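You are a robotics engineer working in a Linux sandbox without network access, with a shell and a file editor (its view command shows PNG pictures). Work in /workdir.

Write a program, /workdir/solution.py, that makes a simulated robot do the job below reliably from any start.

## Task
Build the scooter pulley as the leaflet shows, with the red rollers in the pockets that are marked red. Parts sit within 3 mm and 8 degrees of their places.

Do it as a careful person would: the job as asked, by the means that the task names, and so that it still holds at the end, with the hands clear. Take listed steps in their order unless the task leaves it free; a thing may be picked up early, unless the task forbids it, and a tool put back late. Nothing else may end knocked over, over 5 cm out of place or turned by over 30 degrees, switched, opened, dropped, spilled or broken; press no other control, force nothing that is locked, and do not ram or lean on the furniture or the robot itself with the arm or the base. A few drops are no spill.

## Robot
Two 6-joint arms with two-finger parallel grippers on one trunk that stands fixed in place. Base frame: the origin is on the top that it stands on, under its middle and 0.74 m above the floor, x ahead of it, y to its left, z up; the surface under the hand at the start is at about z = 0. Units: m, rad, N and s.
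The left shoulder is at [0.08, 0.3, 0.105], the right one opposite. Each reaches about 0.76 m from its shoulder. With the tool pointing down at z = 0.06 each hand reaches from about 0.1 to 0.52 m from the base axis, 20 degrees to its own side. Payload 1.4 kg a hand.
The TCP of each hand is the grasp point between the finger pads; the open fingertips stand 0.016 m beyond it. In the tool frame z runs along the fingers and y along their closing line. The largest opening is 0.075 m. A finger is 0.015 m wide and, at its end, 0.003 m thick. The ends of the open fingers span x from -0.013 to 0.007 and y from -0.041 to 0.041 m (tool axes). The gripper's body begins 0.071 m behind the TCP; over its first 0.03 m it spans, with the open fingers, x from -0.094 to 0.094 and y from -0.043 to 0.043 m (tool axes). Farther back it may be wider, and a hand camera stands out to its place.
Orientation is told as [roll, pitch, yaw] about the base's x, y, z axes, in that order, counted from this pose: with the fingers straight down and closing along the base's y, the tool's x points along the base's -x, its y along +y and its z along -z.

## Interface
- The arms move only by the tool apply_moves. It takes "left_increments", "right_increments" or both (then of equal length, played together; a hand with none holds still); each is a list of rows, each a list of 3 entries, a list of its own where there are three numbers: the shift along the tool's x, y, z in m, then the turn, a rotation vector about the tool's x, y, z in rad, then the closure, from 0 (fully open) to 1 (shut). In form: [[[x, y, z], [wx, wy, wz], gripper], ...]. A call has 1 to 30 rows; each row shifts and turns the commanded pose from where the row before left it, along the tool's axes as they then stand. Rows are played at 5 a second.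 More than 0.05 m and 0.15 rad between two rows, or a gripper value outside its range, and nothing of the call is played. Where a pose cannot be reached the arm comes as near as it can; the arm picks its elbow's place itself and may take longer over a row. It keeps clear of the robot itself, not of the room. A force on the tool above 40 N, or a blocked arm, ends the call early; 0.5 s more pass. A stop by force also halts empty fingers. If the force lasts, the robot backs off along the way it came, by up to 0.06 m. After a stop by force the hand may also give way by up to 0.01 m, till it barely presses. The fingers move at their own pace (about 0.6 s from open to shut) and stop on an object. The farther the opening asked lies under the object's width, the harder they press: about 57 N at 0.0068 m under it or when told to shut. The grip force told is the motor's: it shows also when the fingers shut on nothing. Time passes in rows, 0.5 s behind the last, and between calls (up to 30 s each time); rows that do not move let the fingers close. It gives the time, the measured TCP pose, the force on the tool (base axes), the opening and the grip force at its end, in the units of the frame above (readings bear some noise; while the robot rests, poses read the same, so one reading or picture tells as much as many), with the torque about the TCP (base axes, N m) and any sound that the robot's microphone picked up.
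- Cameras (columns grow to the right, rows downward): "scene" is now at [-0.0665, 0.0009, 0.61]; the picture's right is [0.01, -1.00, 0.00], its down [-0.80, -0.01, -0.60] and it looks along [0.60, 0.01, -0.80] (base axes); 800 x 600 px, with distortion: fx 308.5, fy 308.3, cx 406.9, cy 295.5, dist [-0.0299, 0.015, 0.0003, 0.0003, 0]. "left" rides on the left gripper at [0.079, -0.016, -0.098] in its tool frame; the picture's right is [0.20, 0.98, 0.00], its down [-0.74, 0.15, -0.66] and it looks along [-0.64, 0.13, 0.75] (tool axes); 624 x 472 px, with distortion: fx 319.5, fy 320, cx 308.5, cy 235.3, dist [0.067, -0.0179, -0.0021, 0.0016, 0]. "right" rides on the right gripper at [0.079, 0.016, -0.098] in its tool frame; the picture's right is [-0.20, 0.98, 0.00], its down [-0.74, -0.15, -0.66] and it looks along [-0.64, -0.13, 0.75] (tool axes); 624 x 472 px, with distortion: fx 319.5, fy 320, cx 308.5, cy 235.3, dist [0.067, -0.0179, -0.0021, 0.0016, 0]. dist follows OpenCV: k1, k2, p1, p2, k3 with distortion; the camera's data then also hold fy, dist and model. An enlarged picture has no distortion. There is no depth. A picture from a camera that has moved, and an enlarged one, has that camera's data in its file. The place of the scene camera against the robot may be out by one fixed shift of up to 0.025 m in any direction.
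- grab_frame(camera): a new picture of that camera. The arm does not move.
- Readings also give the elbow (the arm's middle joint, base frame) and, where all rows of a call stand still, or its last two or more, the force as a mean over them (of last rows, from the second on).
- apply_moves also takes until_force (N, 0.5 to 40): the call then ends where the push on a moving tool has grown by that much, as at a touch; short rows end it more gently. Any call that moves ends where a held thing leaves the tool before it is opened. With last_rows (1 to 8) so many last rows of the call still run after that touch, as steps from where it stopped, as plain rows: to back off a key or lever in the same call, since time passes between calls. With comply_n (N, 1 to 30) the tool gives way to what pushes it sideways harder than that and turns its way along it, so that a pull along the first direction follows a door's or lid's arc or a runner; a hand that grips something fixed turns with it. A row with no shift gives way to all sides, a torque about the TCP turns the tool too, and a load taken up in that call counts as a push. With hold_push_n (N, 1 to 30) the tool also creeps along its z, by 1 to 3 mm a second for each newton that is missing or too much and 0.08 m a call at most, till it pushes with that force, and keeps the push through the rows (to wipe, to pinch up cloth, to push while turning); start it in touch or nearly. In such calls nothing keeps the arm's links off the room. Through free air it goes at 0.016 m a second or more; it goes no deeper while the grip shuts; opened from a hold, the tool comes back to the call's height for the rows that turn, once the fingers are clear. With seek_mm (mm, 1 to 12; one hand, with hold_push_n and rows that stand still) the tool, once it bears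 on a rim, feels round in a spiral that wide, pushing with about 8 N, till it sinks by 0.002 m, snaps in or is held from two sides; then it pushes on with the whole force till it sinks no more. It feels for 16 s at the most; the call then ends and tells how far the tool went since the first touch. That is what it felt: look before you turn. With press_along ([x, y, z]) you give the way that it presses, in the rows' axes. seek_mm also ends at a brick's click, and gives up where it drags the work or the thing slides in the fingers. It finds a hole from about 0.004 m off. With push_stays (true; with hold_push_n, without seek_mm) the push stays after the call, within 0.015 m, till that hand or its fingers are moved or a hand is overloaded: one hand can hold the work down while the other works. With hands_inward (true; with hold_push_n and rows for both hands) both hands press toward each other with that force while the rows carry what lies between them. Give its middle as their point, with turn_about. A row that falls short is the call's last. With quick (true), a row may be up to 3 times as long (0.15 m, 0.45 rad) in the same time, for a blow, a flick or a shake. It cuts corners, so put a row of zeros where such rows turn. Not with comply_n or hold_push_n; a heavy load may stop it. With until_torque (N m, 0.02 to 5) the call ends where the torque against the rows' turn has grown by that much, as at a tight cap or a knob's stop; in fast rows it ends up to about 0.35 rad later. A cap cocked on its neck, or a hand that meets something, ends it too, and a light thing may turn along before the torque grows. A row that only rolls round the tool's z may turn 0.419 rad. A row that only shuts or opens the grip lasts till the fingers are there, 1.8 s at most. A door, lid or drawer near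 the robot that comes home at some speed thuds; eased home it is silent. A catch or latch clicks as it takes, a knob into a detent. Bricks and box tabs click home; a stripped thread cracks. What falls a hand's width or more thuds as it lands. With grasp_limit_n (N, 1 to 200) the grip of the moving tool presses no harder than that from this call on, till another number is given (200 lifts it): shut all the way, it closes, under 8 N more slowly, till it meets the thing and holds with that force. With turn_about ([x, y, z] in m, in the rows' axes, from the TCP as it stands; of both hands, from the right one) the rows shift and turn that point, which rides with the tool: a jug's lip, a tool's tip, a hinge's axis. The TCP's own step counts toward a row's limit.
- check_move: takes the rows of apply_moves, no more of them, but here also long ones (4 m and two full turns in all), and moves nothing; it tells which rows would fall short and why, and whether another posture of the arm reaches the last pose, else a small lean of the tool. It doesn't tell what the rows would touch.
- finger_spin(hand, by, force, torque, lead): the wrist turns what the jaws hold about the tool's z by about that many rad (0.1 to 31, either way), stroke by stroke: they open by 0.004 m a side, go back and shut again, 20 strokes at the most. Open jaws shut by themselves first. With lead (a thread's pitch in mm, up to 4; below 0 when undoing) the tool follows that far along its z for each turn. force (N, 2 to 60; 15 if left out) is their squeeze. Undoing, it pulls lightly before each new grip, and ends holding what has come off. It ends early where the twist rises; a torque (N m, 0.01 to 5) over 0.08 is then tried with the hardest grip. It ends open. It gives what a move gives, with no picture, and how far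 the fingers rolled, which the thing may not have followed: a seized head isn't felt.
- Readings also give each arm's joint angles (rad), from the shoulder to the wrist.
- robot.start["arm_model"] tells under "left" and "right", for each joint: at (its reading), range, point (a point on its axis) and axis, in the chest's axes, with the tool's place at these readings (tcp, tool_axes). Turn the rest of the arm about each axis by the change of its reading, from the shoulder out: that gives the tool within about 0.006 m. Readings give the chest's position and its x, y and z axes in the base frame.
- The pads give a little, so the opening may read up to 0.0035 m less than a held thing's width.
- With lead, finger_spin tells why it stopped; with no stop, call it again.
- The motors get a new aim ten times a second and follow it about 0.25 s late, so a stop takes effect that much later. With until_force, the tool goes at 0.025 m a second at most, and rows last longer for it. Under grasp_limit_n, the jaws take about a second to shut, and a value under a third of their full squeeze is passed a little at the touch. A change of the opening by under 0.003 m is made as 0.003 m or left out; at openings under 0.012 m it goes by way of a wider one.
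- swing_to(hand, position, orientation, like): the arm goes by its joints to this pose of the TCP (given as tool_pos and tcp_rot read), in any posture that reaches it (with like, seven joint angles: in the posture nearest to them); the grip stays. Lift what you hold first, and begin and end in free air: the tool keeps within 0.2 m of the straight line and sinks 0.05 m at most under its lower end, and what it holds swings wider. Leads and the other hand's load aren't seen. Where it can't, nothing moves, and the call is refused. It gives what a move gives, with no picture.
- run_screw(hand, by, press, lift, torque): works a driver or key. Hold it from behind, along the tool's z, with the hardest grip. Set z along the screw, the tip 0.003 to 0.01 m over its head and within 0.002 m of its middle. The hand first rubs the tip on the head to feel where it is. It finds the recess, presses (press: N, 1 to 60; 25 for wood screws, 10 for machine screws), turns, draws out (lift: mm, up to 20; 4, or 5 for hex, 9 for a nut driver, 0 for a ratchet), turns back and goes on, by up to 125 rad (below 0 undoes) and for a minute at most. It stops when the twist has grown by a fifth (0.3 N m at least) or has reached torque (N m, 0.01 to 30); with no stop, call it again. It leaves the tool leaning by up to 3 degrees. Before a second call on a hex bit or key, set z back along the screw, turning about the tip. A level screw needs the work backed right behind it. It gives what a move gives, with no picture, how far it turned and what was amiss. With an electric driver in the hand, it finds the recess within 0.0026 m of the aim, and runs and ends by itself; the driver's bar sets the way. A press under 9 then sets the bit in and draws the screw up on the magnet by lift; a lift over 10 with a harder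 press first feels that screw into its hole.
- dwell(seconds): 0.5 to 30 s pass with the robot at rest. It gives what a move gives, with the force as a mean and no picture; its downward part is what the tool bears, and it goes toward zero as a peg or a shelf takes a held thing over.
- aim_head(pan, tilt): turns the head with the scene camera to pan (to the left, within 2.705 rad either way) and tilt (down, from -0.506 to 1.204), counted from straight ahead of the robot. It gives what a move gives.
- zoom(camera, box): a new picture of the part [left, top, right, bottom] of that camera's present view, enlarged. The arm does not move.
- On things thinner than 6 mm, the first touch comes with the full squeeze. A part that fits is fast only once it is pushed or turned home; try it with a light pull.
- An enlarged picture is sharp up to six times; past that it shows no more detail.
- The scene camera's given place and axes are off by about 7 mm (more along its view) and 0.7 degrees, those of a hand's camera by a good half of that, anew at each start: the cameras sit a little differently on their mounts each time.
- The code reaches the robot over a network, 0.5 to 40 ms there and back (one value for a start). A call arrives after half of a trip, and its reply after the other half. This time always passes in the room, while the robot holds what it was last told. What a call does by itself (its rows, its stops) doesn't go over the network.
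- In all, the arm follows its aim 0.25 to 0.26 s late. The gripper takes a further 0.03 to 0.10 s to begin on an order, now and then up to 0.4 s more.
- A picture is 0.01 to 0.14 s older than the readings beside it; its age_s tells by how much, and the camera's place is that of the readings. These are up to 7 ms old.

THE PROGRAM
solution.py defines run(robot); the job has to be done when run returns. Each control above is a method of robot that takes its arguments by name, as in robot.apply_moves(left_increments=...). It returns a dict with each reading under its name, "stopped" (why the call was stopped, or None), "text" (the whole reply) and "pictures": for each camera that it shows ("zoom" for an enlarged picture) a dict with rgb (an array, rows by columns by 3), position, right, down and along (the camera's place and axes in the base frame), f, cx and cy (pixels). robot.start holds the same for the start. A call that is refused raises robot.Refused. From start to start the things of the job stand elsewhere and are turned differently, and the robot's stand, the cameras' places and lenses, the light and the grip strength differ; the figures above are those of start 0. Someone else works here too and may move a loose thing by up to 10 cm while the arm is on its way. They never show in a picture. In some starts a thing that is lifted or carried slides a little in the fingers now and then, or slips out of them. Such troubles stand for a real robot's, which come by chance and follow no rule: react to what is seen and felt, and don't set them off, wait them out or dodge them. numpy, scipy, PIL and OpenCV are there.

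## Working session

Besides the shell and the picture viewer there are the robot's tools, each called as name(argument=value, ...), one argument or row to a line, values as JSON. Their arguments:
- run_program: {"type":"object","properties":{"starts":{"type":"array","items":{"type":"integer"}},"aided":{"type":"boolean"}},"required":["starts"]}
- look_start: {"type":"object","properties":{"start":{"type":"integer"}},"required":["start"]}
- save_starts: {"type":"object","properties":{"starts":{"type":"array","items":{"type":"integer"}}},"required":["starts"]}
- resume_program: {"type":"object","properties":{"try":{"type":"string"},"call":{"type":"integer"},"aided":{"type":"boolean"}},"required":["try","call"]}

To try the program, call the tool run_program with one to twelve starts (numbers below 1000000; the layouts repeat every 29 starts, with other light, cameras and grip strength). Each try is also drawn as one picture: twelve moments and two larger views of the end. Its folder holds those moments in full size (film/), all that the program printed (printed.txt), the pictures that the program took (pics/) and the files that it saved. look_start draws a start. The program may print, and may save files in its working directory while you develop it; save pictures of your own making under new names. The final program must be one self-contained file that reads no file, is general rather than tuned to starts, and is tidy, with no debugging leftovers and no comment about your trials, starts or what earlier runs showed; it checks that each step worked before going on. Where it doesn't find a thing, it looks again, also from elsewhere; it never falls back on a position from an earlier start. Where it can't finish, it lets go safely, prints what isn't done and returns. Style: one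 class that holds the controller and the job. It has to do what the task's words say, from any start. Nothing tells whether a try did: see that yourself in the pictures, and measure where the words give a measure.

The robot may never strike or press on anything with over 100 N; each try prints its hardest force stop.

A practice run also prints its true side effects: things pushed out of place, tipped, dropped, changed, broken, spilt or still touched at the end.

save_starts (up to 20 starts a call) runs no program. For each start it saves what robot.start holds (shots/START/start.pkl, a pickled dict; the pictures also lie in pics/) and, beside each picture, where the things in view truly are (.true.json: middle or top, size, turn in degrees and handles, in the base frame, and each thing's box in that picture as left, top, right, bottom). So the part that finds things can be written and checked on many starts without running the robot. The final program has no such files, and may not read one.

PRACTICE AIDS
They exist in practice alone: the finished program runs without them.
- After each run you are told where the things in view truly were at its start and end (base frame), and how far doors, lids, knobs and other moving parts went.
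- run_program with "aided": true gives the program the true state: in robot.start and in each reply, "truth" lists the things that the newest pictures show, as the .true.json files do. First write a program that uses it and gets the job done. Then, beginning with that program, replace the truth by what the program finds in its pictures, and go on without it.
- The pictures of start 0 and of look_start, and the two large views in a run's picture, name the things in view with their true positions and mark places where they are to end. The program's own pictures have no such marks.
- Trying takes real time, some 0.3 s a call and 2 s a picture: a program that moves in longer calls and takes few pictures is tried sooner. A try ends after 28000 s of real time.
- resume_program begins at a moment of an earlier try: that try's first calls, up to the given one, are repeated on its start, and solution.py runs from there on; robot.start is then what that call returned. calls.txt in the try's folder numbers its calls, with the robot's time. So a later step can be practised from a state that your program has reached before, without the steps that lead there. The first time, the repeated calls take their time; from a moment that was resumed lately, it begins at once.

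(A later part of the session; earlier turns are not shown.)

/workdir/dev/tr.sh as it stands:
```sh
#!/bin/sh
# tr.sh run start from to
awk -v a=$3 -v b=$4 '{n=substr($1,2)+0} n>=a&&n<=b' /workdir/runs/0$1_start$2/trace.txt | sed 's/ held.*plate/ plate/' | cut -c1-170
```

```bash
cd /workdir && grep -n "picked\|seat\|lower\|Setback" runs/031_start35/trace.txt | cut -d: -f2- | cut -c1-130 | head -50
```

```text
[29] == picked boss left  cost 0.28 gap 22.8 at [-4.0,-0.0,19.5] t 64.1
[39]   lower True [0.4,0.3,26.4,-2.1,0.9,-0.3] [-1.6, -0.6, 4.3]
[44]   seat True [0.1,-0.1,15.0,0.1,0.1,-0.2] 0.73 [0.76 0.78 0.75 0.71] 
[50] == picked red roller left  cost 0.53 gap 13.2 at [-3.6,-0.0,13.4] t 95.5
[61]   lower True [1.4,-0.0,26.1,-0.0,0.1,-0.1] [-0.6, -0.9, 4.2]
[66]   seat True [-1.4,0.1,19.4,0.4,-0.0,-1.5] 0.74 [0.63 0.6  0.59 0.64] 
[72] == picked red roller left  cost 0.46 gap 13.2 at [-3.6,-0.0,14.1] t 134.1
[80]   lower True [-0.1,0.7,24.9,0.5,0.1,-0.1] [0.7, 0.4, 0.5]
[85]   seat True [-2.2,-0.4,20.1,0.8,-0.0,1.0] 0.75 [0.74 0.76 0.73 0.75] 
[91] == picked red roller left  cost 0.46 gap 13.2 at [-4.0,-0.0,14.1] t 163.3
[102]   lower True [-1.2,-1.0,29.2,0.1,0.5,-0.2] [-0.4, -0.8, 9.8]
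[107]   seat True [0.4,-0.7,18.8,0.1,-0.0,-0.4] 0.76 [0.3  0.14 0.28 0.14] 
[137] == picked yellow roller left  cost 0.22 gap 13.2 at [-3.9,0.0,14.4] t 226.6
[145]   lower True [0.1,0.2,24.2,-0.3,0.2,0.0] [-0.4, 0.2, 1.8]
[150]   seat True [-1.9,-0.2,19.3,1.1,-0.0,1.0] 0.73 [0.74 0.75 0.75 0.75] 
[178] == picked yellow roller left  cost 0.2 gap 13.0 at [-4.0,0.0,14.5] t 277.9
[185]   lower True [1.2,0.0,25.4,0.0,-0.3,-0.1] [-0.4, 0.4, 1.2]
[190]   seat True [-2.9,-0.8,18.1,-2.1,-0.0,0.8] 0.74 [0.8  0.78 0.75 0.65] 
[222] == picked yellow roller left  cost 0.51 gap 13.2 at [-3.1,0.0,15.1] t 332.3
[233]   lower True [-0.3,-0.7,25.0,-0.1,-0.0,-0.1] [0.2, 0.0, 0.3]
[238]   seat True [-2.1,-0.4,19.3,-1.8,-0.0,2.3] 0.73 [0.79 0.79 0.71 0.74] 
[244] == picked ramp plate left  cost 0.32 gap 25.2 at [-5.6,0.0,23.0] t 368.6
[299] Setback: a move ended early: stopped in row 5 (left hand): the force on the tool passed its limit at 41 N (the readings are 
[314] == picked ramp plate left  cost 0.46 gap 25.4 at [-5.7,-0.0,22.2] t 481.0
[367] Setback: a move ended early: stopped in row 5 (left hand): the force on the tool passed its limit at 40 N (the readings are 
[381] == picked ramp plate left  cost 0.46 gap 25.2 at [-4.8,0.0,22.9] t 591.4
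[433] Setback: a move ended early: stopped in row 5 (left hand): the force on the tool passed its limit at 41 N (the readings are 
[447] == picked ramp plate left  cost 0.46 gap 25.2 at [-5.7,0.0,22.3] t 699.3
[498] Setback: a move ended early: stopped in row 5 (left hand): the force on the tool passed its limit at 41 N (the readings are 
[512] == picked ramp plate left  cost 0.46 gap 25.2 at [-5.4,0.0,21.5] t 809.4
[567] Setback: a move ended early: stopped in row 5 (left hand): the force on the tool passed its limit at 42 N (the readings are 
[583] == picked ramp plate left  cost 0.42 gap 25.2 at [-9.5,0.0,22.5] t 932.2
[646] Setback: a move ended early: stopped in row 7 (left hand): the force on the tool passed its limit at 40 N (the readings are 
[705] Setback: a move ended early: stopped in row 7 (left hand): the force on the tool passed its limit at 41 N (the readings are 
```

```bash
cd /workdir && sh dev/tr.sh 31 35 0 12; sh dev/tr.sh 31 35 92 137;  sh dev/tr.sh 31 35 245 300; cat dev/zooms.py | head -20; python dev/zooms.py 31 35 102 107 150 238
```

```text
[10] survey ram0.67 red0.78 red0.77 red0.75 yel0.75 gui0.81 gui0.80 gui0.79 bos0.62
[94]   miss [-2.4,1.8,46.1,-0.1,0.0,-0.0] q 0.78 0.8 held [0.9,0.3,0.4,0.2,-0.0,0.0]  
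[98]   miss [-0.9,0.1,32.4,-0.2,-0.1,0.4] q 0.78 0.72 held [0.9,0.2,0.4,0.3,-0.0,0.1]  
[100]   miss [-1.1,-1.1,29.2,0.1,0.4,-0.0] q 0.78 0.84 held [0.6,0.3,0.8,0.1,-0.0,0.0]  
[102]   miss [-1.2,-1.0,29.2,0.1,0.5,-0.2] q 0.78 0.83 held [0.6,0.3,0.7,0.1,-0.0,0.0]  
[102]   lower True [-1.2,-1.0,29.2,0.1,0.5,-0.2] [-0.4, -0.8, 9.8]
[107]   seat True [0.4,-0.7,18.8,0.1,-0.0,-0.4] 0.76 [0.3  0.14 0.28 0.14] 
[114] survey ram0.67 yel0.75 gui0.82 gui0.79 gui0.77
[130] search yel0.75[11.2,141.1,5.9]/90
[134] sight yel0.92[10.4,143.5,8.6]/90
[137] == picked yellow roller left  cost 0.22 gap 13.2 at [-3.9,0.0,14.4] t 226.6
[248]   miss [-1.5,-2.8,53.1,0.4,0.4,0.1] q 0.64 0.76 held [0.2,0.0,-0.7,-0.3,0.5,-0.0]  
[252]   miss [-0.9,-0.5,47.7,-0.2,0.4,-0.0] q 0.67 0.77 held [0.3,0.0,-0.7,-0.3,0.4,-0.1]  
[258]   miss [0.1,-0.3,33.7,-3.2,4.8,-1.6] q 0.68 0.76 held [-0.5,-0.1,-1.5,-0.1,-5.9,1.3] SLID 
[263]   miss [2.0,1.2,33.1,-4.2,4.9,-1.4] q 0.71 0.8 held [-1.8,-0.1,-1.5,-0.8,-14.3,2.5] SLID 
[268]   miss [2.3,2.8,32.2,-5.8,7.3,0.5] q 0.73 0.82 held [-3.5,-0.1,-1.7,-1.1,-23.7,2.9] SLID 
[273]   miss [2.5,2.3,33.5,-4.1,5.3,0.7] q 0.71 0.77 held [-4.9,-0.2,-2.0,-1.1,-31.9,2.9] SLID 
[278]   miss [3.0,2.7,38.9,0.2,-1.3,0.8] q 0.72 0.77 held [-5.0,-0.1,-2.0,-1.5,-32.3,2.9] SLID 
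[283]   miss [3.0,2.5,39.7,1.2,-1.2,0.8] q 0.72 0.78 held [-5.0,-0.1,-2.0,-1.5,-32.3,2.7] SLID 
[288]   miss [3.3,2.2,39.9,1.2,-1.2,0.8] q 0.71 0.78 held [-5.2,-0.0,-2.1,-1.4,-32.8,2.2] SLID 
[293]   miss [3.7,1.5,39.9,0.7,-0.4,0.8] q 0.71 0.78 held [-5.5,-0.0,-2.2,-0.9,-34.0,1.4] SLID 
[298]   miss [3.9,1.2,40.6,0.7,-1.1,0.7] q 0.7 0.79 held [-5.7,-0.0,-2.3,-0.7,-34.8,0.9] SLID 
[299] ROBOT apply_moves ['stops so far: 1, the hardest at 41 N', 'stopped in row 5 (left hand): the force on the tool passed its limit at 41 N (the readings are from afte
[299] Setback: a move ended early: stopped in row 5 (left hand): the force on the tool passed its limit at 41 N (the readings are from after the stop); the commanded pose
[300] ROBOT swing_to ['stops so far: 1, the hardest at 41 N']
# zooms.py run start n n n ... : montage of pictures with the best rated fit drawn
exec(open('/workdir/dev/lib.py').read())
L,F=load2(*sys.argv[1:3]);ims=[]
ns=list(map(int,sys.argv[3:]))
if not ns: print([(n,e['kw']['camera'][0]) for n,e in enumerate(L) if e['name']=='zoom'].__repr__().replace(' ','').replace("'",''));sys.exit()
for n in ns:
    v=pic(L,n);im=v.rgb.copy();fs=[f for f in F if f['call']==n and f['tag']=='rate']
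    if fs:
        f=max(fs,key=lambda f:f['q']);p,a=seen_outline(v,SHAPES[f['name']],f['seen'],None,.001)
        for u,w in np.round(project(v,apply(f['seen'],p))).astype(int): cv2.circle(im,(u,w),1,(0,255,0),-1)
    im=cv2.resize(im,(468,354),interpolation=cv2.INTER_AREA);cv2.putText(im,f"{n} {f['q']:.2f}" if fs else str(n),(4,16),0,.55,(255,255,255),2);ims.append(im)
mont(ims,'/tmp/m.png',3)
```

View /tmp/m.png

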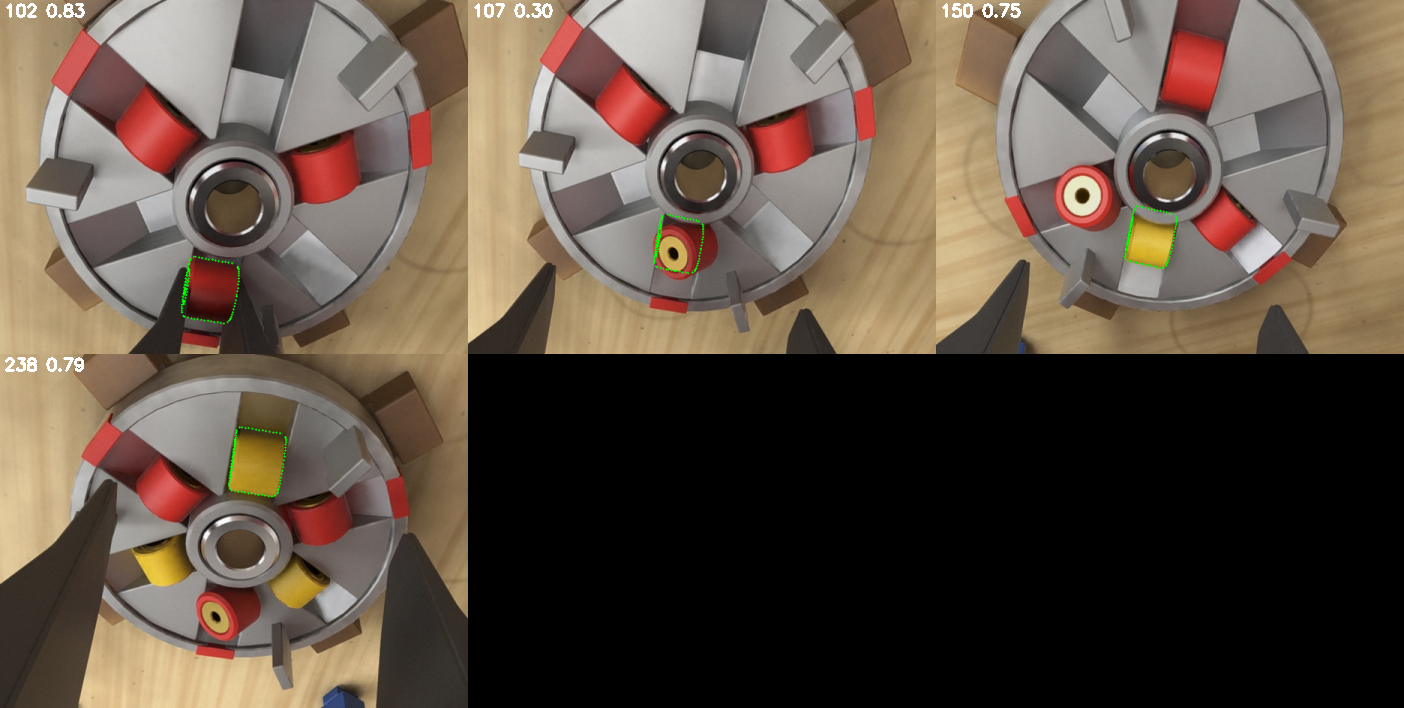

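```bash
cd /workdir && wc -l src/*.py
```

```text
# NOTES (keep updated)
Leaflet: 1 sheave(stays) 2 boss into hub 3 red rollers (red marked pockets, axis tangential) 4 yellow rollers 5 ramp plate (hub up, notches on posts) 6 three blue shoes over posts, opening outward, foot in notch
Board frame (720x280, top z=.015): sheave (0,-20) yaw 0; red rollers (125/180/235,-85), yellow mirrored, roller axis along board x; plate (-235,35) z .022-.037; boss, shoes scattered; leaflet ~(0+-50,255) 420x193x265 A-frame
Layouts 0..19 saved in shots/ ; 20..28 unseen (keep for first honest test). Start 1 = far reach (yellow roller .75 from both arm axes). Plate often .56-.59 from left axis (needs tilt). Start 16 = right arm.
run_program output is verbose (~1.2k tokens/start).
Dev layout: src/NN_*.py are pieces concatenated into solution.py; dev/lib.py (draw, shape_fit), dev/base.py (Dev class for experiments), dev/mont.py (montage)
Arm (canonical a1..a6): axis at (.06,+-.3), shoulder +.02, z=.105; upper (0,0,.264); fore (.245,0,.06); W=j5+(0,0,-.074); TCP=W+(-.044,0,-.1663). q_read=[s*a1,a2,0,a3+pi/2,a4+pi/2,pi/2+-a5,+-a6]; a4<=-.035 limits vertical reach (r<=.505 at z=.03, .435 at z=.12)
A row out of reach ENDS the call (key 'left hand out of reach, ...' in reply, stopped=None) and rebases the command. Stiction ~+-2mm (up to 9mm z at far reach). joint readings/tcp_rot rounded to 0.1deg; apply_moves gives no pictures.
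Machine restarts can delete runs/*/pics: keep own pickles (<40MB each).
    22 src/00_header.py
    80 src/10_geometry.py
    96 src/15_arm.py
    66 src/20_shapes.py
   108 src/25_parts.py
   208 src/30_vision.py
   258 src/40_finding.py
   205 src/50_room.py
   215 src/55_grasps.py
   615 src/60_class.py
   488 src/70_job.py
  2361 total
```

```bash
cd /workdir && cat src/70_job.py
```

```text
    # ------------------------------------------------------------ picking

    def sight(self, arm, part):
        """Looks at a lying part with the hand's camera and corrects its pose."""
        kind = part.kind
        view = self.screened(self.hand_look(arm, ball_round(part.T[:3, 3], kind.size + 0.016)))
        guesses = [pose(rz(yaw) @ part.T[:3, :3], part.T[:3, 3] + rise * UP) for rise in (0, 0.006) for yaw in (0, -0.15, 0.15)]
        fit = favourite([rate(view, kind, *best_fit(view, kind.shape, [T], 0.014, height=0.003)) for T in guesses], 1.03)
        fit = favourite([fit, self.identify(view, kind, project(view, fit.seen[:3, 3]))])
        if fit.quality < kind.enough:
            self.forget(part)
            raise RuntimeError(f"the {kind.name} is no longer where it was seen")
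        part.T = fit.T

    def forget(self, part):
        self.lying = [other for other in self.lying if other is not part]
        self.lost_at = part.T[:3, 3]

    def approach(self, plan):
        """Hovers over the part and looks, till the plan that follows from the picture suits the hand's pose."""
        arm, part = plan.arm, plan.part
        for _ in range(4):
            self.set_gap(arm, plan.width + max(FIT.spare, plan.manner.spare))
            expected = part.T @ plan.grasp @ plan.lead
            self.travel(arm, lifted(arm.name, angles_for(arm, expected)[0], HOVER))
            self.sight(arm, part)
            plan = self.plan([arm], [part])
            if (np.abs(between(expected, part.T @ plan.grasp @ plan.lead)) < np.repeat([0.012, 0.3], 3)).all():
                return plan
        raise RuntimeError(f"the pose of the {part.kind.name} is unclear")

    def reach_for(self, plan):
        """Shuts the fingers on the part; a little higher if they stop too wide, on what it lies in.

        A stretched arm has play, so it looks once more from just above.
        """
        arm, part, manner = plan.arm, plan.part, plan.manner
        goal, middle = part.T @ plan.grasp, part.T[:3, 3]
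        if manner is STRETCH:
            self.land(arm, raised(arm.name, angles_for(arm, goal)[0], 0.012), 0.003)
            self.sight(arm, part)
            goal = shifted(goal, (part.T[:3, 3] - middle).clip(-0.006, 0.006))
            plan.grasp = inv(part.T) @ goal
        self.set_gap(arm, plan.width + manner.spare)
        for higher in (0, 0.0025, 0.005):
            if higher:
                self.grip(arm, plan.width + manner.spare)
            T = shifted(goal, higher * shallower(goal))
            self.land(arm, angles_for(arm, T @ plan.lead)[0])
            if manner.press:
                self.move(arm, [(angles_for(arm, shifted(T, -manner.press * shallower(T)))[0], 0.004, None)])
            self.grip(arm, 0)
            if self.gap(arm) < plan.width + 0.0005 or manner is SCOOP:
                return

    def pick(self, plan):
        plan = self.approach(plan)
        arm, part, kind = plan.arm, plan.part, plan.part.kind
        self.reach_for(plan)
        self.forget(part)
        turn, narrowest = plan.grasp[:3, :3].T, plan.width
        if plan.manner.low:
            turn = squared_up(kind, turn)
        if plan.manner is FREE:
            usual = grasps_of(kind)[0]
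            turn, narrowest = usual[len(usual) // 2, :3, :3].T, min(width for _, width in kind.spans) / 1000
        taken = pose(turn, (inv(self.tool(arm)) @ part.T)[:3, 3] * [1, 0, 1])
        arm.held = Record(kind=kind, T=taken, taken=taken, width=self.gap(arm) + 0.001, source=part.T, plan=plan,
                          fits=plan.manner is FIT)
        if not max(narrowest - 0.004, 0.001) < self.gap(arm) < plan.width + 0.0005:
            self.let_go(arm)
            raise RuntimeError(f"the fingers did not get the {kind.name}")

    def holds(self, arm):
        return self.gap(arm) > min(0.009, arm.held.plan.width - 0.002)

    def check_grip(self, arm):
        held = arm.held
        if not self.holds(arm):
            raise RuntimeError(f"the fingers have lost the {held.kind.name}")
        if held.fits and abs(self.gap(arm) - held.width) > 0.003:
            held.fits = False
            raise RuntimeError(f"the {held.kind.name} has turned in the fingers")

    def fetch(self, kind):
        """Picks up a part of this kind, unless it proves to be seated or the board has to come nearer first."""
        if self.missing(kind):
            self.search(kind)
        if self.found_seated(kind):
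            return
        parts = self.at_hand(kind)
        try:
            arm = self.plan(self.arms, parts).arm
        except RuntimeError:
            middle = parts[0].T[:3, 3]
            if far_off(middle) and on_board(self.board, middle) and self.board_slack > BOARD_PULL / 2:
                self.draw_board()
                return
            arm = self.visit(middle)
            if arm:
                self.sight(arm, parts[0])
            arm = self.plan(self.arms, parts).arm
        self.engage(arm)
        self.pick(self.plan([arm], parts))

    def draw_board(self):
        """Pulls the board a little nearer, by a block of the sheave's fixture, and maps it anew."""
        poses, way = board_grasps(self.board)
        gap, pull = 0.036, self.board_slack * way
        costs = np.array([sum(self.pose_costs(arm, T, gap, ((0, 0), (HOVER, 2))) for T in (poses, shifted(poses, pull)))
                          + 10 * np.abs(angles_for(arm, poses)[0][:, 4]) for arm in self.arms])
        if costs.min() == np.inf or apply(shifted(self.board, pull), BOARD.lines)[..., 0].min() < 0.1:
            raise RuntimeError("a part is out of reach, and the board can't be drawn nearer")
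        j, k = np.unravel_index(np.argmin(costs), costs.shape)
        arm, before = self.arms[j], self.board[:3, 3]
        self.engage(arm)
        self.set_gap(arm, gap)
        self.travel(arm, lifted(arm.name, angles_for(arm, poses[k])[0], HOVER))
        self.see_sheave(self.hand_look(arm, ball_round(apply(self.sheave, 0.02 * UP), 0.065)))
        self.land(arm, angles_for(arm, shifted(poses[k], self.sheave[:3, 3] - apply(self.board, FIXTURE)))[0])
        self.grip(arm, 0)
        try:
            self.haul(arm, way, self.board_slack)
        finally:
            self.relax(arm)
            self.grip(arm, gap)
            self.follow_board(pull)
            self.board_slack -= np.linalg.norm(self.board[:3, 3] - before)

    def haul(self, arm, way, length):
        """Draws what the fingers hold along by nearly this length; the soft arm has to be aimed well ahead of it."""
        start = self.tool(arm)
        for ahead in np.arange(length, length + 0.05, 0.005):
            if self.gap(arm) < 0.01:
                raise RuntimeError("the fingers have no hold of the board")
            self.move(arm, [(angles_for(arm, shifted(start, ahead * way))[0], 0.003, None)])
            if (apply(self.tool(arm), FINGERTIP) - apply(start, FINGERTIP)) @ way > length - 0.003:
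                return

    def at_hand(self, kind):
        """The parts of a kind to choose from; those that lie on the pulley have to go first."""
        parts = [part for part in self.lying if part.kind is kind]
        return [part for part in parts if self.on_sheave(part.T[:3, 3])] or parts

    def engage(self, arm):
        if self.working is self.other(arm):
            self.park(self.working)
        self.working = arm
        if not arm.calibrated:
            self.calibrate(arm)

    # ------------------------------------------------------------ measuring at the sheave

    def see_load(self, arm, view):
        """Measures the held part, which may have slid or turned in the plane between the fingers.

        The plate may also have spun on its hub. A shoe is a little nearer than it looks, as its edges are rounded.
        """
        def fit_from(T):
            return rate(view, kind, fit_in_room(view, kind.shape, T, level_prior(T, **spreads)))

        held, kind, flat = arm.held, arm.held.kind, pose(rx(np.pi / 2))
        view = Record(**{**vars(view), "camera": flat @ arm.eye})
        T, spreads = flat @ held.taken, dict(shift=0.0015, height=0.0004, tilt=0.012, yaw=0.04)
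        turns = [0] if kind.rests is ROLLER_RESTS else np.arange(-0.45, 0.46, 0.075)
        slid = best_fit(view, kind.shape, [pose(rz(turn) @ T[:3, :3], T[:3, 3]) for turn in turns], 0.009, **spreads)
        slid += best_fit(view, kind.shape, [T], 0.009, **spreads) if kind is SHOE else []
        kept = fit_from(T)
        for fit in slid:
            rate(view, kind, fit).quality *= 1 - 0.25 * (kind is SHOE) * turn_between(fit.T, T)
        best = favourite([kept] + [fit for fit in slid if fit.quality > kind.enough])
        if kind is PLATE:
            best = favourite([best] + [fit_from(best.T @ pose(rz(spin))) for spin in (-0.1, -0.05, 0.05, 0.1)], 1.03)
        if best is not kept or kind is PLATE and turn_between(best.T, T) > 0.04:
            held.taken = inv(flat) @ best.T
        held.T = shifted(inv(flat) @ best.T, 0.0015 * (kind is SHOE) * unit(arm.eye[:3, 3] * [1, 0, 1]))
        return best

    def see_sheave(self, view, covers=()):
        """Corrects the poses of the sheave and of the plate on it; the parts built in and the covers hide some of them."""
        whole = joined(self.sheave_shape, *self.solids([*self.built, *covers]))
        level = levelled(self.sheave, BOARD_TOP)
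        fit, = best_fit(view, whole, [level], 0.007, tilt=0.01, yaw=0.05)
        for yaw in (0, 0.2, -0.2, 0.4, -0.4):
            if fit.share < 0.55:
                other = best_slide(view, whole, level @ pose(rz(yaw)), 0.02)
                fit = other if other.share > fit.share + 0.07 * (yaw != 0) else fit
        if fit.share < 0.4:
            raise RuntimeError("the sheave is no longer where it was seen")
        self.sheave = fit.T
        others = [part for part in self.built if part.kind is not PLATE]
        view.screens = np.r_[view.screens, apply(fit.seen, joined(self.sheave_shape, *self.solids(others)).faces)]
        if self.plate():
            self.see_plate(view, covers, yaw_of(inv(level) @ fit.T))
        return fit

    def see_plate(self, view, covers, turned):
        """Corrects the plate's pose on the sheave. If no notch shows, the sheave is taken to have turned under it."""
        plate = self.plate()
        covered = joined(PLATE.shape, *[moved(inv(plate.T), solid) for solid in self.solids(covers)])
        level = self.sheave @ levelled(plate.T, PLATE_HEIGHT)
        points, along = seen_outline(view, covered, inv(view.camera) @ level, view.screens, 0.001)
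        notch_shows = (np.abs((unit(points) * along).sum(1)) > 0.8).sum() >= 8
        yaws, spread = ((0, -0.035, 0.035, -0.07, 0.07), 0.03) if notch_shows else ([-turned], 0.0003)
        guesses = [level @ pose(rz(yaw)) for yaw in yaws]
        fits = [fit_in_room(view, covered, T, level_prior(T, 0.002, 0.0003, 0.01, spread), 0.0008) for T in guesses]
        best = favourite([rate(view, PLATE, fit) for fit in fits], 1.02)
        plate.T = inv(self.sheave) @ best.T
        view.screens = np.r_[view.screens, apply(best.seen, PLATE.shape.faces)]

    def look_in_hand(self, arm):
        """Measures the sheave and the held part in one picture."""
        self.check_grip(arm)
        held = arm.held
        load = ball_round(apply(self.tool(arm), held.T[:3, 3]), held.kind.size + 0.005)
        view = self.hand_look(arm, np.r_[apply(self.sheave, arc(0.054, 0.024, count=12)), load])
        self.see_sheave(behind(view, apply(inv(arm.eye) @ held.T, held.kind.shape.faces)))
        self.see_load(arm, self.screened(view))

    def inspect(self, arm, place, unsure=False):
        """The pose, in the sheave's frame, of the part at this seat; None if none is to be seen there."""
        kind = place.kind
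        view = self.hand_look(arm, apply(self.sheave, np.r_[arc(0.056, 0.02, count=12), arc(0.053, 0.048, count=12)]))
        self.see_sheave(view, [Record(kind=kind, T=place.home)])
        home = self.sheave @ place.home
        spreads = dict(shift=place.play[0], height=place.play[1], tilt=0.003 if kind is BOSS else 0.03, yaw=0.05)
        guesses = [shifted(home, height * UP) for height in np.arange(0, place.entry - place.home[2, 3] + 0.002, 0.002)]
        fits = [fit_in_room(view, kind.shape, home, level_prior(home, **spreads))]
        fit = favourite([rate(view, kind, fit) for fit in fits + best_fit(view, kind.shape, guesses, 0.005, **spreads)])
        if fit.quality - FLATTERY * (unsure and not kind.colour) < 0.9 * kind.enough:
            return None
        return inv(self.sheave) @ fit.T

    # ------------------------------------------------------------ placing

    def choose_seat(self, arm):
        """The seat for the held part, and the part's pose over it in the sheave's frame: None if it can't get there."""
        kind, grasps = arm.held.kind, inv(arm.held.T)[None]
        seats = self.seats_for(kind)
        cost = self.place_costs(arm, kind, seats, grasps, arm.held.width)[0]
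        detours = self.detour(arm, self.place_poses(kind, seats, grasps, lambda s: s.entry))[0]
        j, k = np.unravel_index(np.argmin(detours if self.on_posts(arm) else cost + 0.3 * detours), cost.shape)
        return seats[j], seats[j].T @ kind.alike[k] if arm.held.fits and cost[j, k] < np.inf else None

    def on_posts(self, arm):
        """Whether the hand holds the plate down between the posts."""
        x, y, z = self.carried_pose(arm)[:3, 3]
        return arm.held.kind is PLATE and np.hypot(x, y) < 0.008 and z < 0.04

    def over(self, arm, place, target, at):
        """The angles that hold the part at a point given in the seat's axes."""
        T = self.sheave @ shifted(target, place.axes[:3, :3] @ at)
        angles, room = angles_for(arm, T @ inv(arm.held.T))
        if room < -0.04:
            raise RuntimeError(f"the {arm.held.kind.name} can't be brought to its seat as it is held")
        return angles

    def carried_pose(self, arm):
        """The held part's pose in the sheave's frame."""
        return inv(self.sheave) @ self.tool(arm) @ arm.held.T

    def lower(self, arm, place, target):
        """Sinks the part into its seat, with a few newtons at most; whether it went in.

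        Slanting fingers may come to bear on the sheave first, so a part that was pushed on may stand a little higher,
        unless it has gone off to the side.
        """
        if place.kind is SHOE:
            return self.slide_down(arm, place, target)
        for beyond in (0, 0.003, 0.006):
            self.move(arm, [(self.over(arm, place, target, (place.release - beyond) * UP), 0.005, None)])
            self.look_in_hand(arm)
            _, aside, height = off_seat(place, target, self.carried_pose(arm))[:3]
            if height + max(abs(aside) - 0.001, 0) < place.caught + min(beyond, 0.001):
                return True
        return False

    def slide_down(self, arm, place, target):
        """Sinks a shoe with its back leaning on the post.

        It also leans toward the plate's notch, more so each time that its foot comes to bear on the plate:
        that turns the post to the notch. A plate that lies too far out is drawn back with the foot.
        """
        def go(*points):
            self.move(arm, [(self.over(arm, place, target, at), 0.004, None) for at in points])

        for height in (0.0465, 0.0435, 0.0405):
            if self.carried_pose(arm)[2, 3] > 0.048:
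                go(height * UP)
        notch = notch_offset(self.plate().T, place)[1]
        side = notch + np.clip(0.8 * notch, -0.001, 0.001)
        for attempt in range(6):
            lean = 0.006 + 0.0004 * attempt
            go([lean, side, 0.0435])
            for beyond in (0.001, 0.004, 0.007):
                go([lean, side, place.release - beyond])
                self.look_in_hand(arm)
                _, aside, height = off_seat(place, target, self.carried_pose(arm))[:3]
                outward, notch, risen = notch_offset(self.plate().T, place)
                caught = height - min(risen, 0) < place.caught
                if caught or height > 0.047:
                    return caught
                if self.plate().T[:3, 2] @ place.axes[:3, 0] > 0.018:
                    break
            back = [0.0005 if outward > 0.0005 else lean, side]
            side += (1 + attempt / 4) * np.clip(1.2 * (notch - aside), -0.0009, 0.0009)
            go([*back, 0.037 - beyond], [*back, 0.0435], [0.002, side, 0.0435])
        return False

    def thread(self, arm, place, target):
        """Lines the plate's notches up over the posts, and brings it down between them."""
        for _ in range(4):
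            self.land(arm, raised(arm.name, self.over(arm, place, target, place.entry * UP), 0.019), hop=0.008)
            self.look_in_hand(arm)
            miss = off_seat(place, target, self.carried_pose(arm))
            if np.hypot(*miss[:2]) + PLATE.size * abs(miss[5]) < 0.0025:
                break
        self.move(arm, [(self.over(arm, place, target, (place.entry + 0.003) * UP), 0.005, None)])

    def insert(self, arm, place, target):
        """Lines the held part up just over its seat till the picture agrees, and sinks it in; whether that worked."""
        plate, entry, pushes = place.kind is PLATE, place.entry * UP, 0
        if not self.on_posts(arm):
            self.carry(arm, raised(arm.name, self.over(arm, place, target, entry), 0.027 if plate else 0.014))
        self.look_in_hand(arm)
        if plate and not self.on_posts(arm):
            self.thread(arm, place, target)
        for attempt in range(14):
            self.land(arm, self.over(arm, place, target, entry), 0.0004 + 0.7 * place.slack[1], 0.007 if plate else 0.013)
            self.look_in_hand(arm)
            miss = off_seat(place, target, shifted(self.carried_pose(arm), -entry))
            if (np.abs(miss) < place.slack * (1 + attempt / 10)).all():
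                if plate or self.lower(arm, place, target):
                    return True
                pushes += 1
            if pushes == (3 if place.kind is SHOE else 5):
                break
        return False

    def let_go(self, arm):
        """Opens the fingers a little and draws the hand back."""
        plan, arm.held = arm.held.plan, None
        self.relax(arm)
        self.grip(arm, self.gap(arm) + plan.manner.parting)
        if plan.manner is SCOOP:
            self.move(arm, [(angles_for(arm, self.tool(arm) @ plan.lead)[0], 0.008, None)])
        self.move(arm, [(raised(arm.name, self.angles(arm), HOVER), 0.012, None)])

    def confirm(self, arm, place, unsure=False):
        """Counts the part as built in where it sits in its seat; else it is to be picked up again."""
        self.grip(arm, 0.07)
        T = self.inspect(arm, place, unsure)
        if T is None:
            raise RuntimeError(f"the {place.kind.name} is not at its seat")
        if seated(place, T) and (place.kind is not PLATE or all(notch_fits(T, s) for s in self.seats_for(SHOE))):
            self.count_in(place, T)
        else:
            self.lying.append(Record(kind=place.kind, T=self.sheave @ T))

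    def found_seated(self, kind):
        """Takes a better look at a small part that seems to lie just off a seat; whether it sits in it after all."""
        for part in self.at_hand(kind) if kind is not PLATE else []:
            for place in self.seats_for(kind):
                home = (self.sheave @ place.home)[:3, 3]
                arm = np.linalg.norm(part.T[:3, 3] - home) < 0.012 and self.visit(home)
                T = self.inspect(arm, place, unsure=True) if arm else None
                if T is not None and seated(place, T):
                    self.forget(part)
                    self.count_in(place, T)
                    return True
        return False

    def count_in(self, place, T):
        self.open_seats = [other for other in self.open_seats if other is not place]
        self.built.append(Record(kind=place.kind, T=T, seat=place))

    def reopen(self, part):
        self.built = [other for other in self.built if other is not part]
        self.open_seats.append(part.seat)
        self.lying.append(Record(kind=part.kind, T=self.sheave @ part.T))

    def set_down(self, arm):
        """Puts the held part on the board."""
        held, T = arm.held, self.release_pose(arm)
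        self.carry(arm, raised(arm.name, angles_for(arm, T @ inv(held.T))[0], 0.012))
        self.check_grip(arm)
        goal = T @ inv(held.T)
        self.see_load(arm, self.hand_look(arm, ball_round(apply(self.tool(arm), held.T[:3, 3]), held.kind.size + 0.015)))
        goal = shifted(goal, (T - goal @ held.T)[:3, 3] - 0.001 * UP)
        self.move(arm, [(angles_for(arm, goal)[0], 0.006, None)])
        middle = np.r_[apply(self.tool(arm), held.T[:3, 3])[:2], T[2, 3]]
        self.lying.append(Record(kind=held.kind, T=pose(settling(held.kind, T[None, :3, :3])[0][0], middle)))
        self.let_go(arm)

    # ------------------------------------------------------------ the job

    def build_in(self, arm):
        """Fits the held part. One that doesn't go in is set down; if it is a shoe, the plate is to be lined up anew."""
        place, target = self.choose_seat(arm)
        if target is not None and self.insert(arm, place, target) or self.on_posts(arm):
            self.let_go(arm)
            self.confirm(arm, place)
            return
        self.set_down(arm)
        if target is not None:
            print(f"Setback: the {place.kind.name} does not go into its seat")
            if place.kind is SHOE:
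                self.reopen(self.plate())

    def advance(self):
        """Takes the leaflet's next step."""
        if not any(arm.held for arm in self.arms):
            self.fetch(next(kind for kind in KINDS if self.seats_for(kind)))
        for arm in self.arms:
            if arm.held:
                self.build_in(arm)

    def review(self):
        """Looks the finished pulley over; a shoe that has ridden up is to be fitted again."""
        arm = self.visit(apply(self.sheave, 0.02 * UP))
        if not arm:
            raise RuntimeError("no hand's camera gets to see the pulley")
        for part in [part for part in self.built if part.kind is SHOE]:
            T = self.inspect(arm, part.seat)
            part.T = part.T if T is None else T
            if T is None or not seated(part.seat, T):
                self.reopen(part)

    def recover(self):
        """Takes stock after a setback. A part that was lost over a seat may have fallen into it."""
        for arm in self.arms:
            if arm.held and not self.holds(arm):
                seats, at = self.seats_for(arm.held.kind), self.carried_pose(arm)[:3, 3]
                self.lost_at = apply(self.sheave, np.minimum(at, [1, 1, 0.036]))
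                self.let_go(arm)
                for place in seats:
                    if np.linalg.norm(at[:2] - place.T[:2, 3]) < 0.01:
                        self.confirm(arm, place, unsure=True)
        if not any(arm.held for arm in self.arms):
            self.survey()

    def assemble(self):
        """Fits part after part; gives up after some tries in a row that bring no headway."""
        trouble, most, tries = None, 0, 0
        while self.open_seats or trouble:
            if tries == 12:
                raise RuntimeError(trouble or "a part does not stay in its seat")
            try:
                if trouble:
                    self.recover()
                trouble = None
                if self.open_seats:
                    self.advance()
                if not self.open_seats:
                    self.review()
            except self.setbacks as setback:
                trouble = setback
                print("Setback:", setback)
            most, tries = (len(self.built), 0) if len(self.built) > most else (most, tries + 1)

    def withdraw(self):
        """Sets down what is still held, and folds the arms."""
        for _ in range(3):
            try:
                for arm in self.arms:
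                    if arm.held and self.holds(arm):
                        self.set_down(arm)
                self.park_both()
                return
            except self.setbacks as setback:
                print("Setback:", setback)

    def build(self):
        try:
            self.find_work()
            self.survey()
            self.outset = self.overview()
            self.assemble()
            print("The pulley is built.")
        except self.setbacks as trouble:
            print("Stopped:", trouble)
            left = [place.kind for place in self.open_seats] if self.built else KINDS
            print("Not done:", ", ".join(kind.name for kind in left) or "the last check")
        self.withdraw()


def run(robot):
    PulleyBuilder(robot).build()
```

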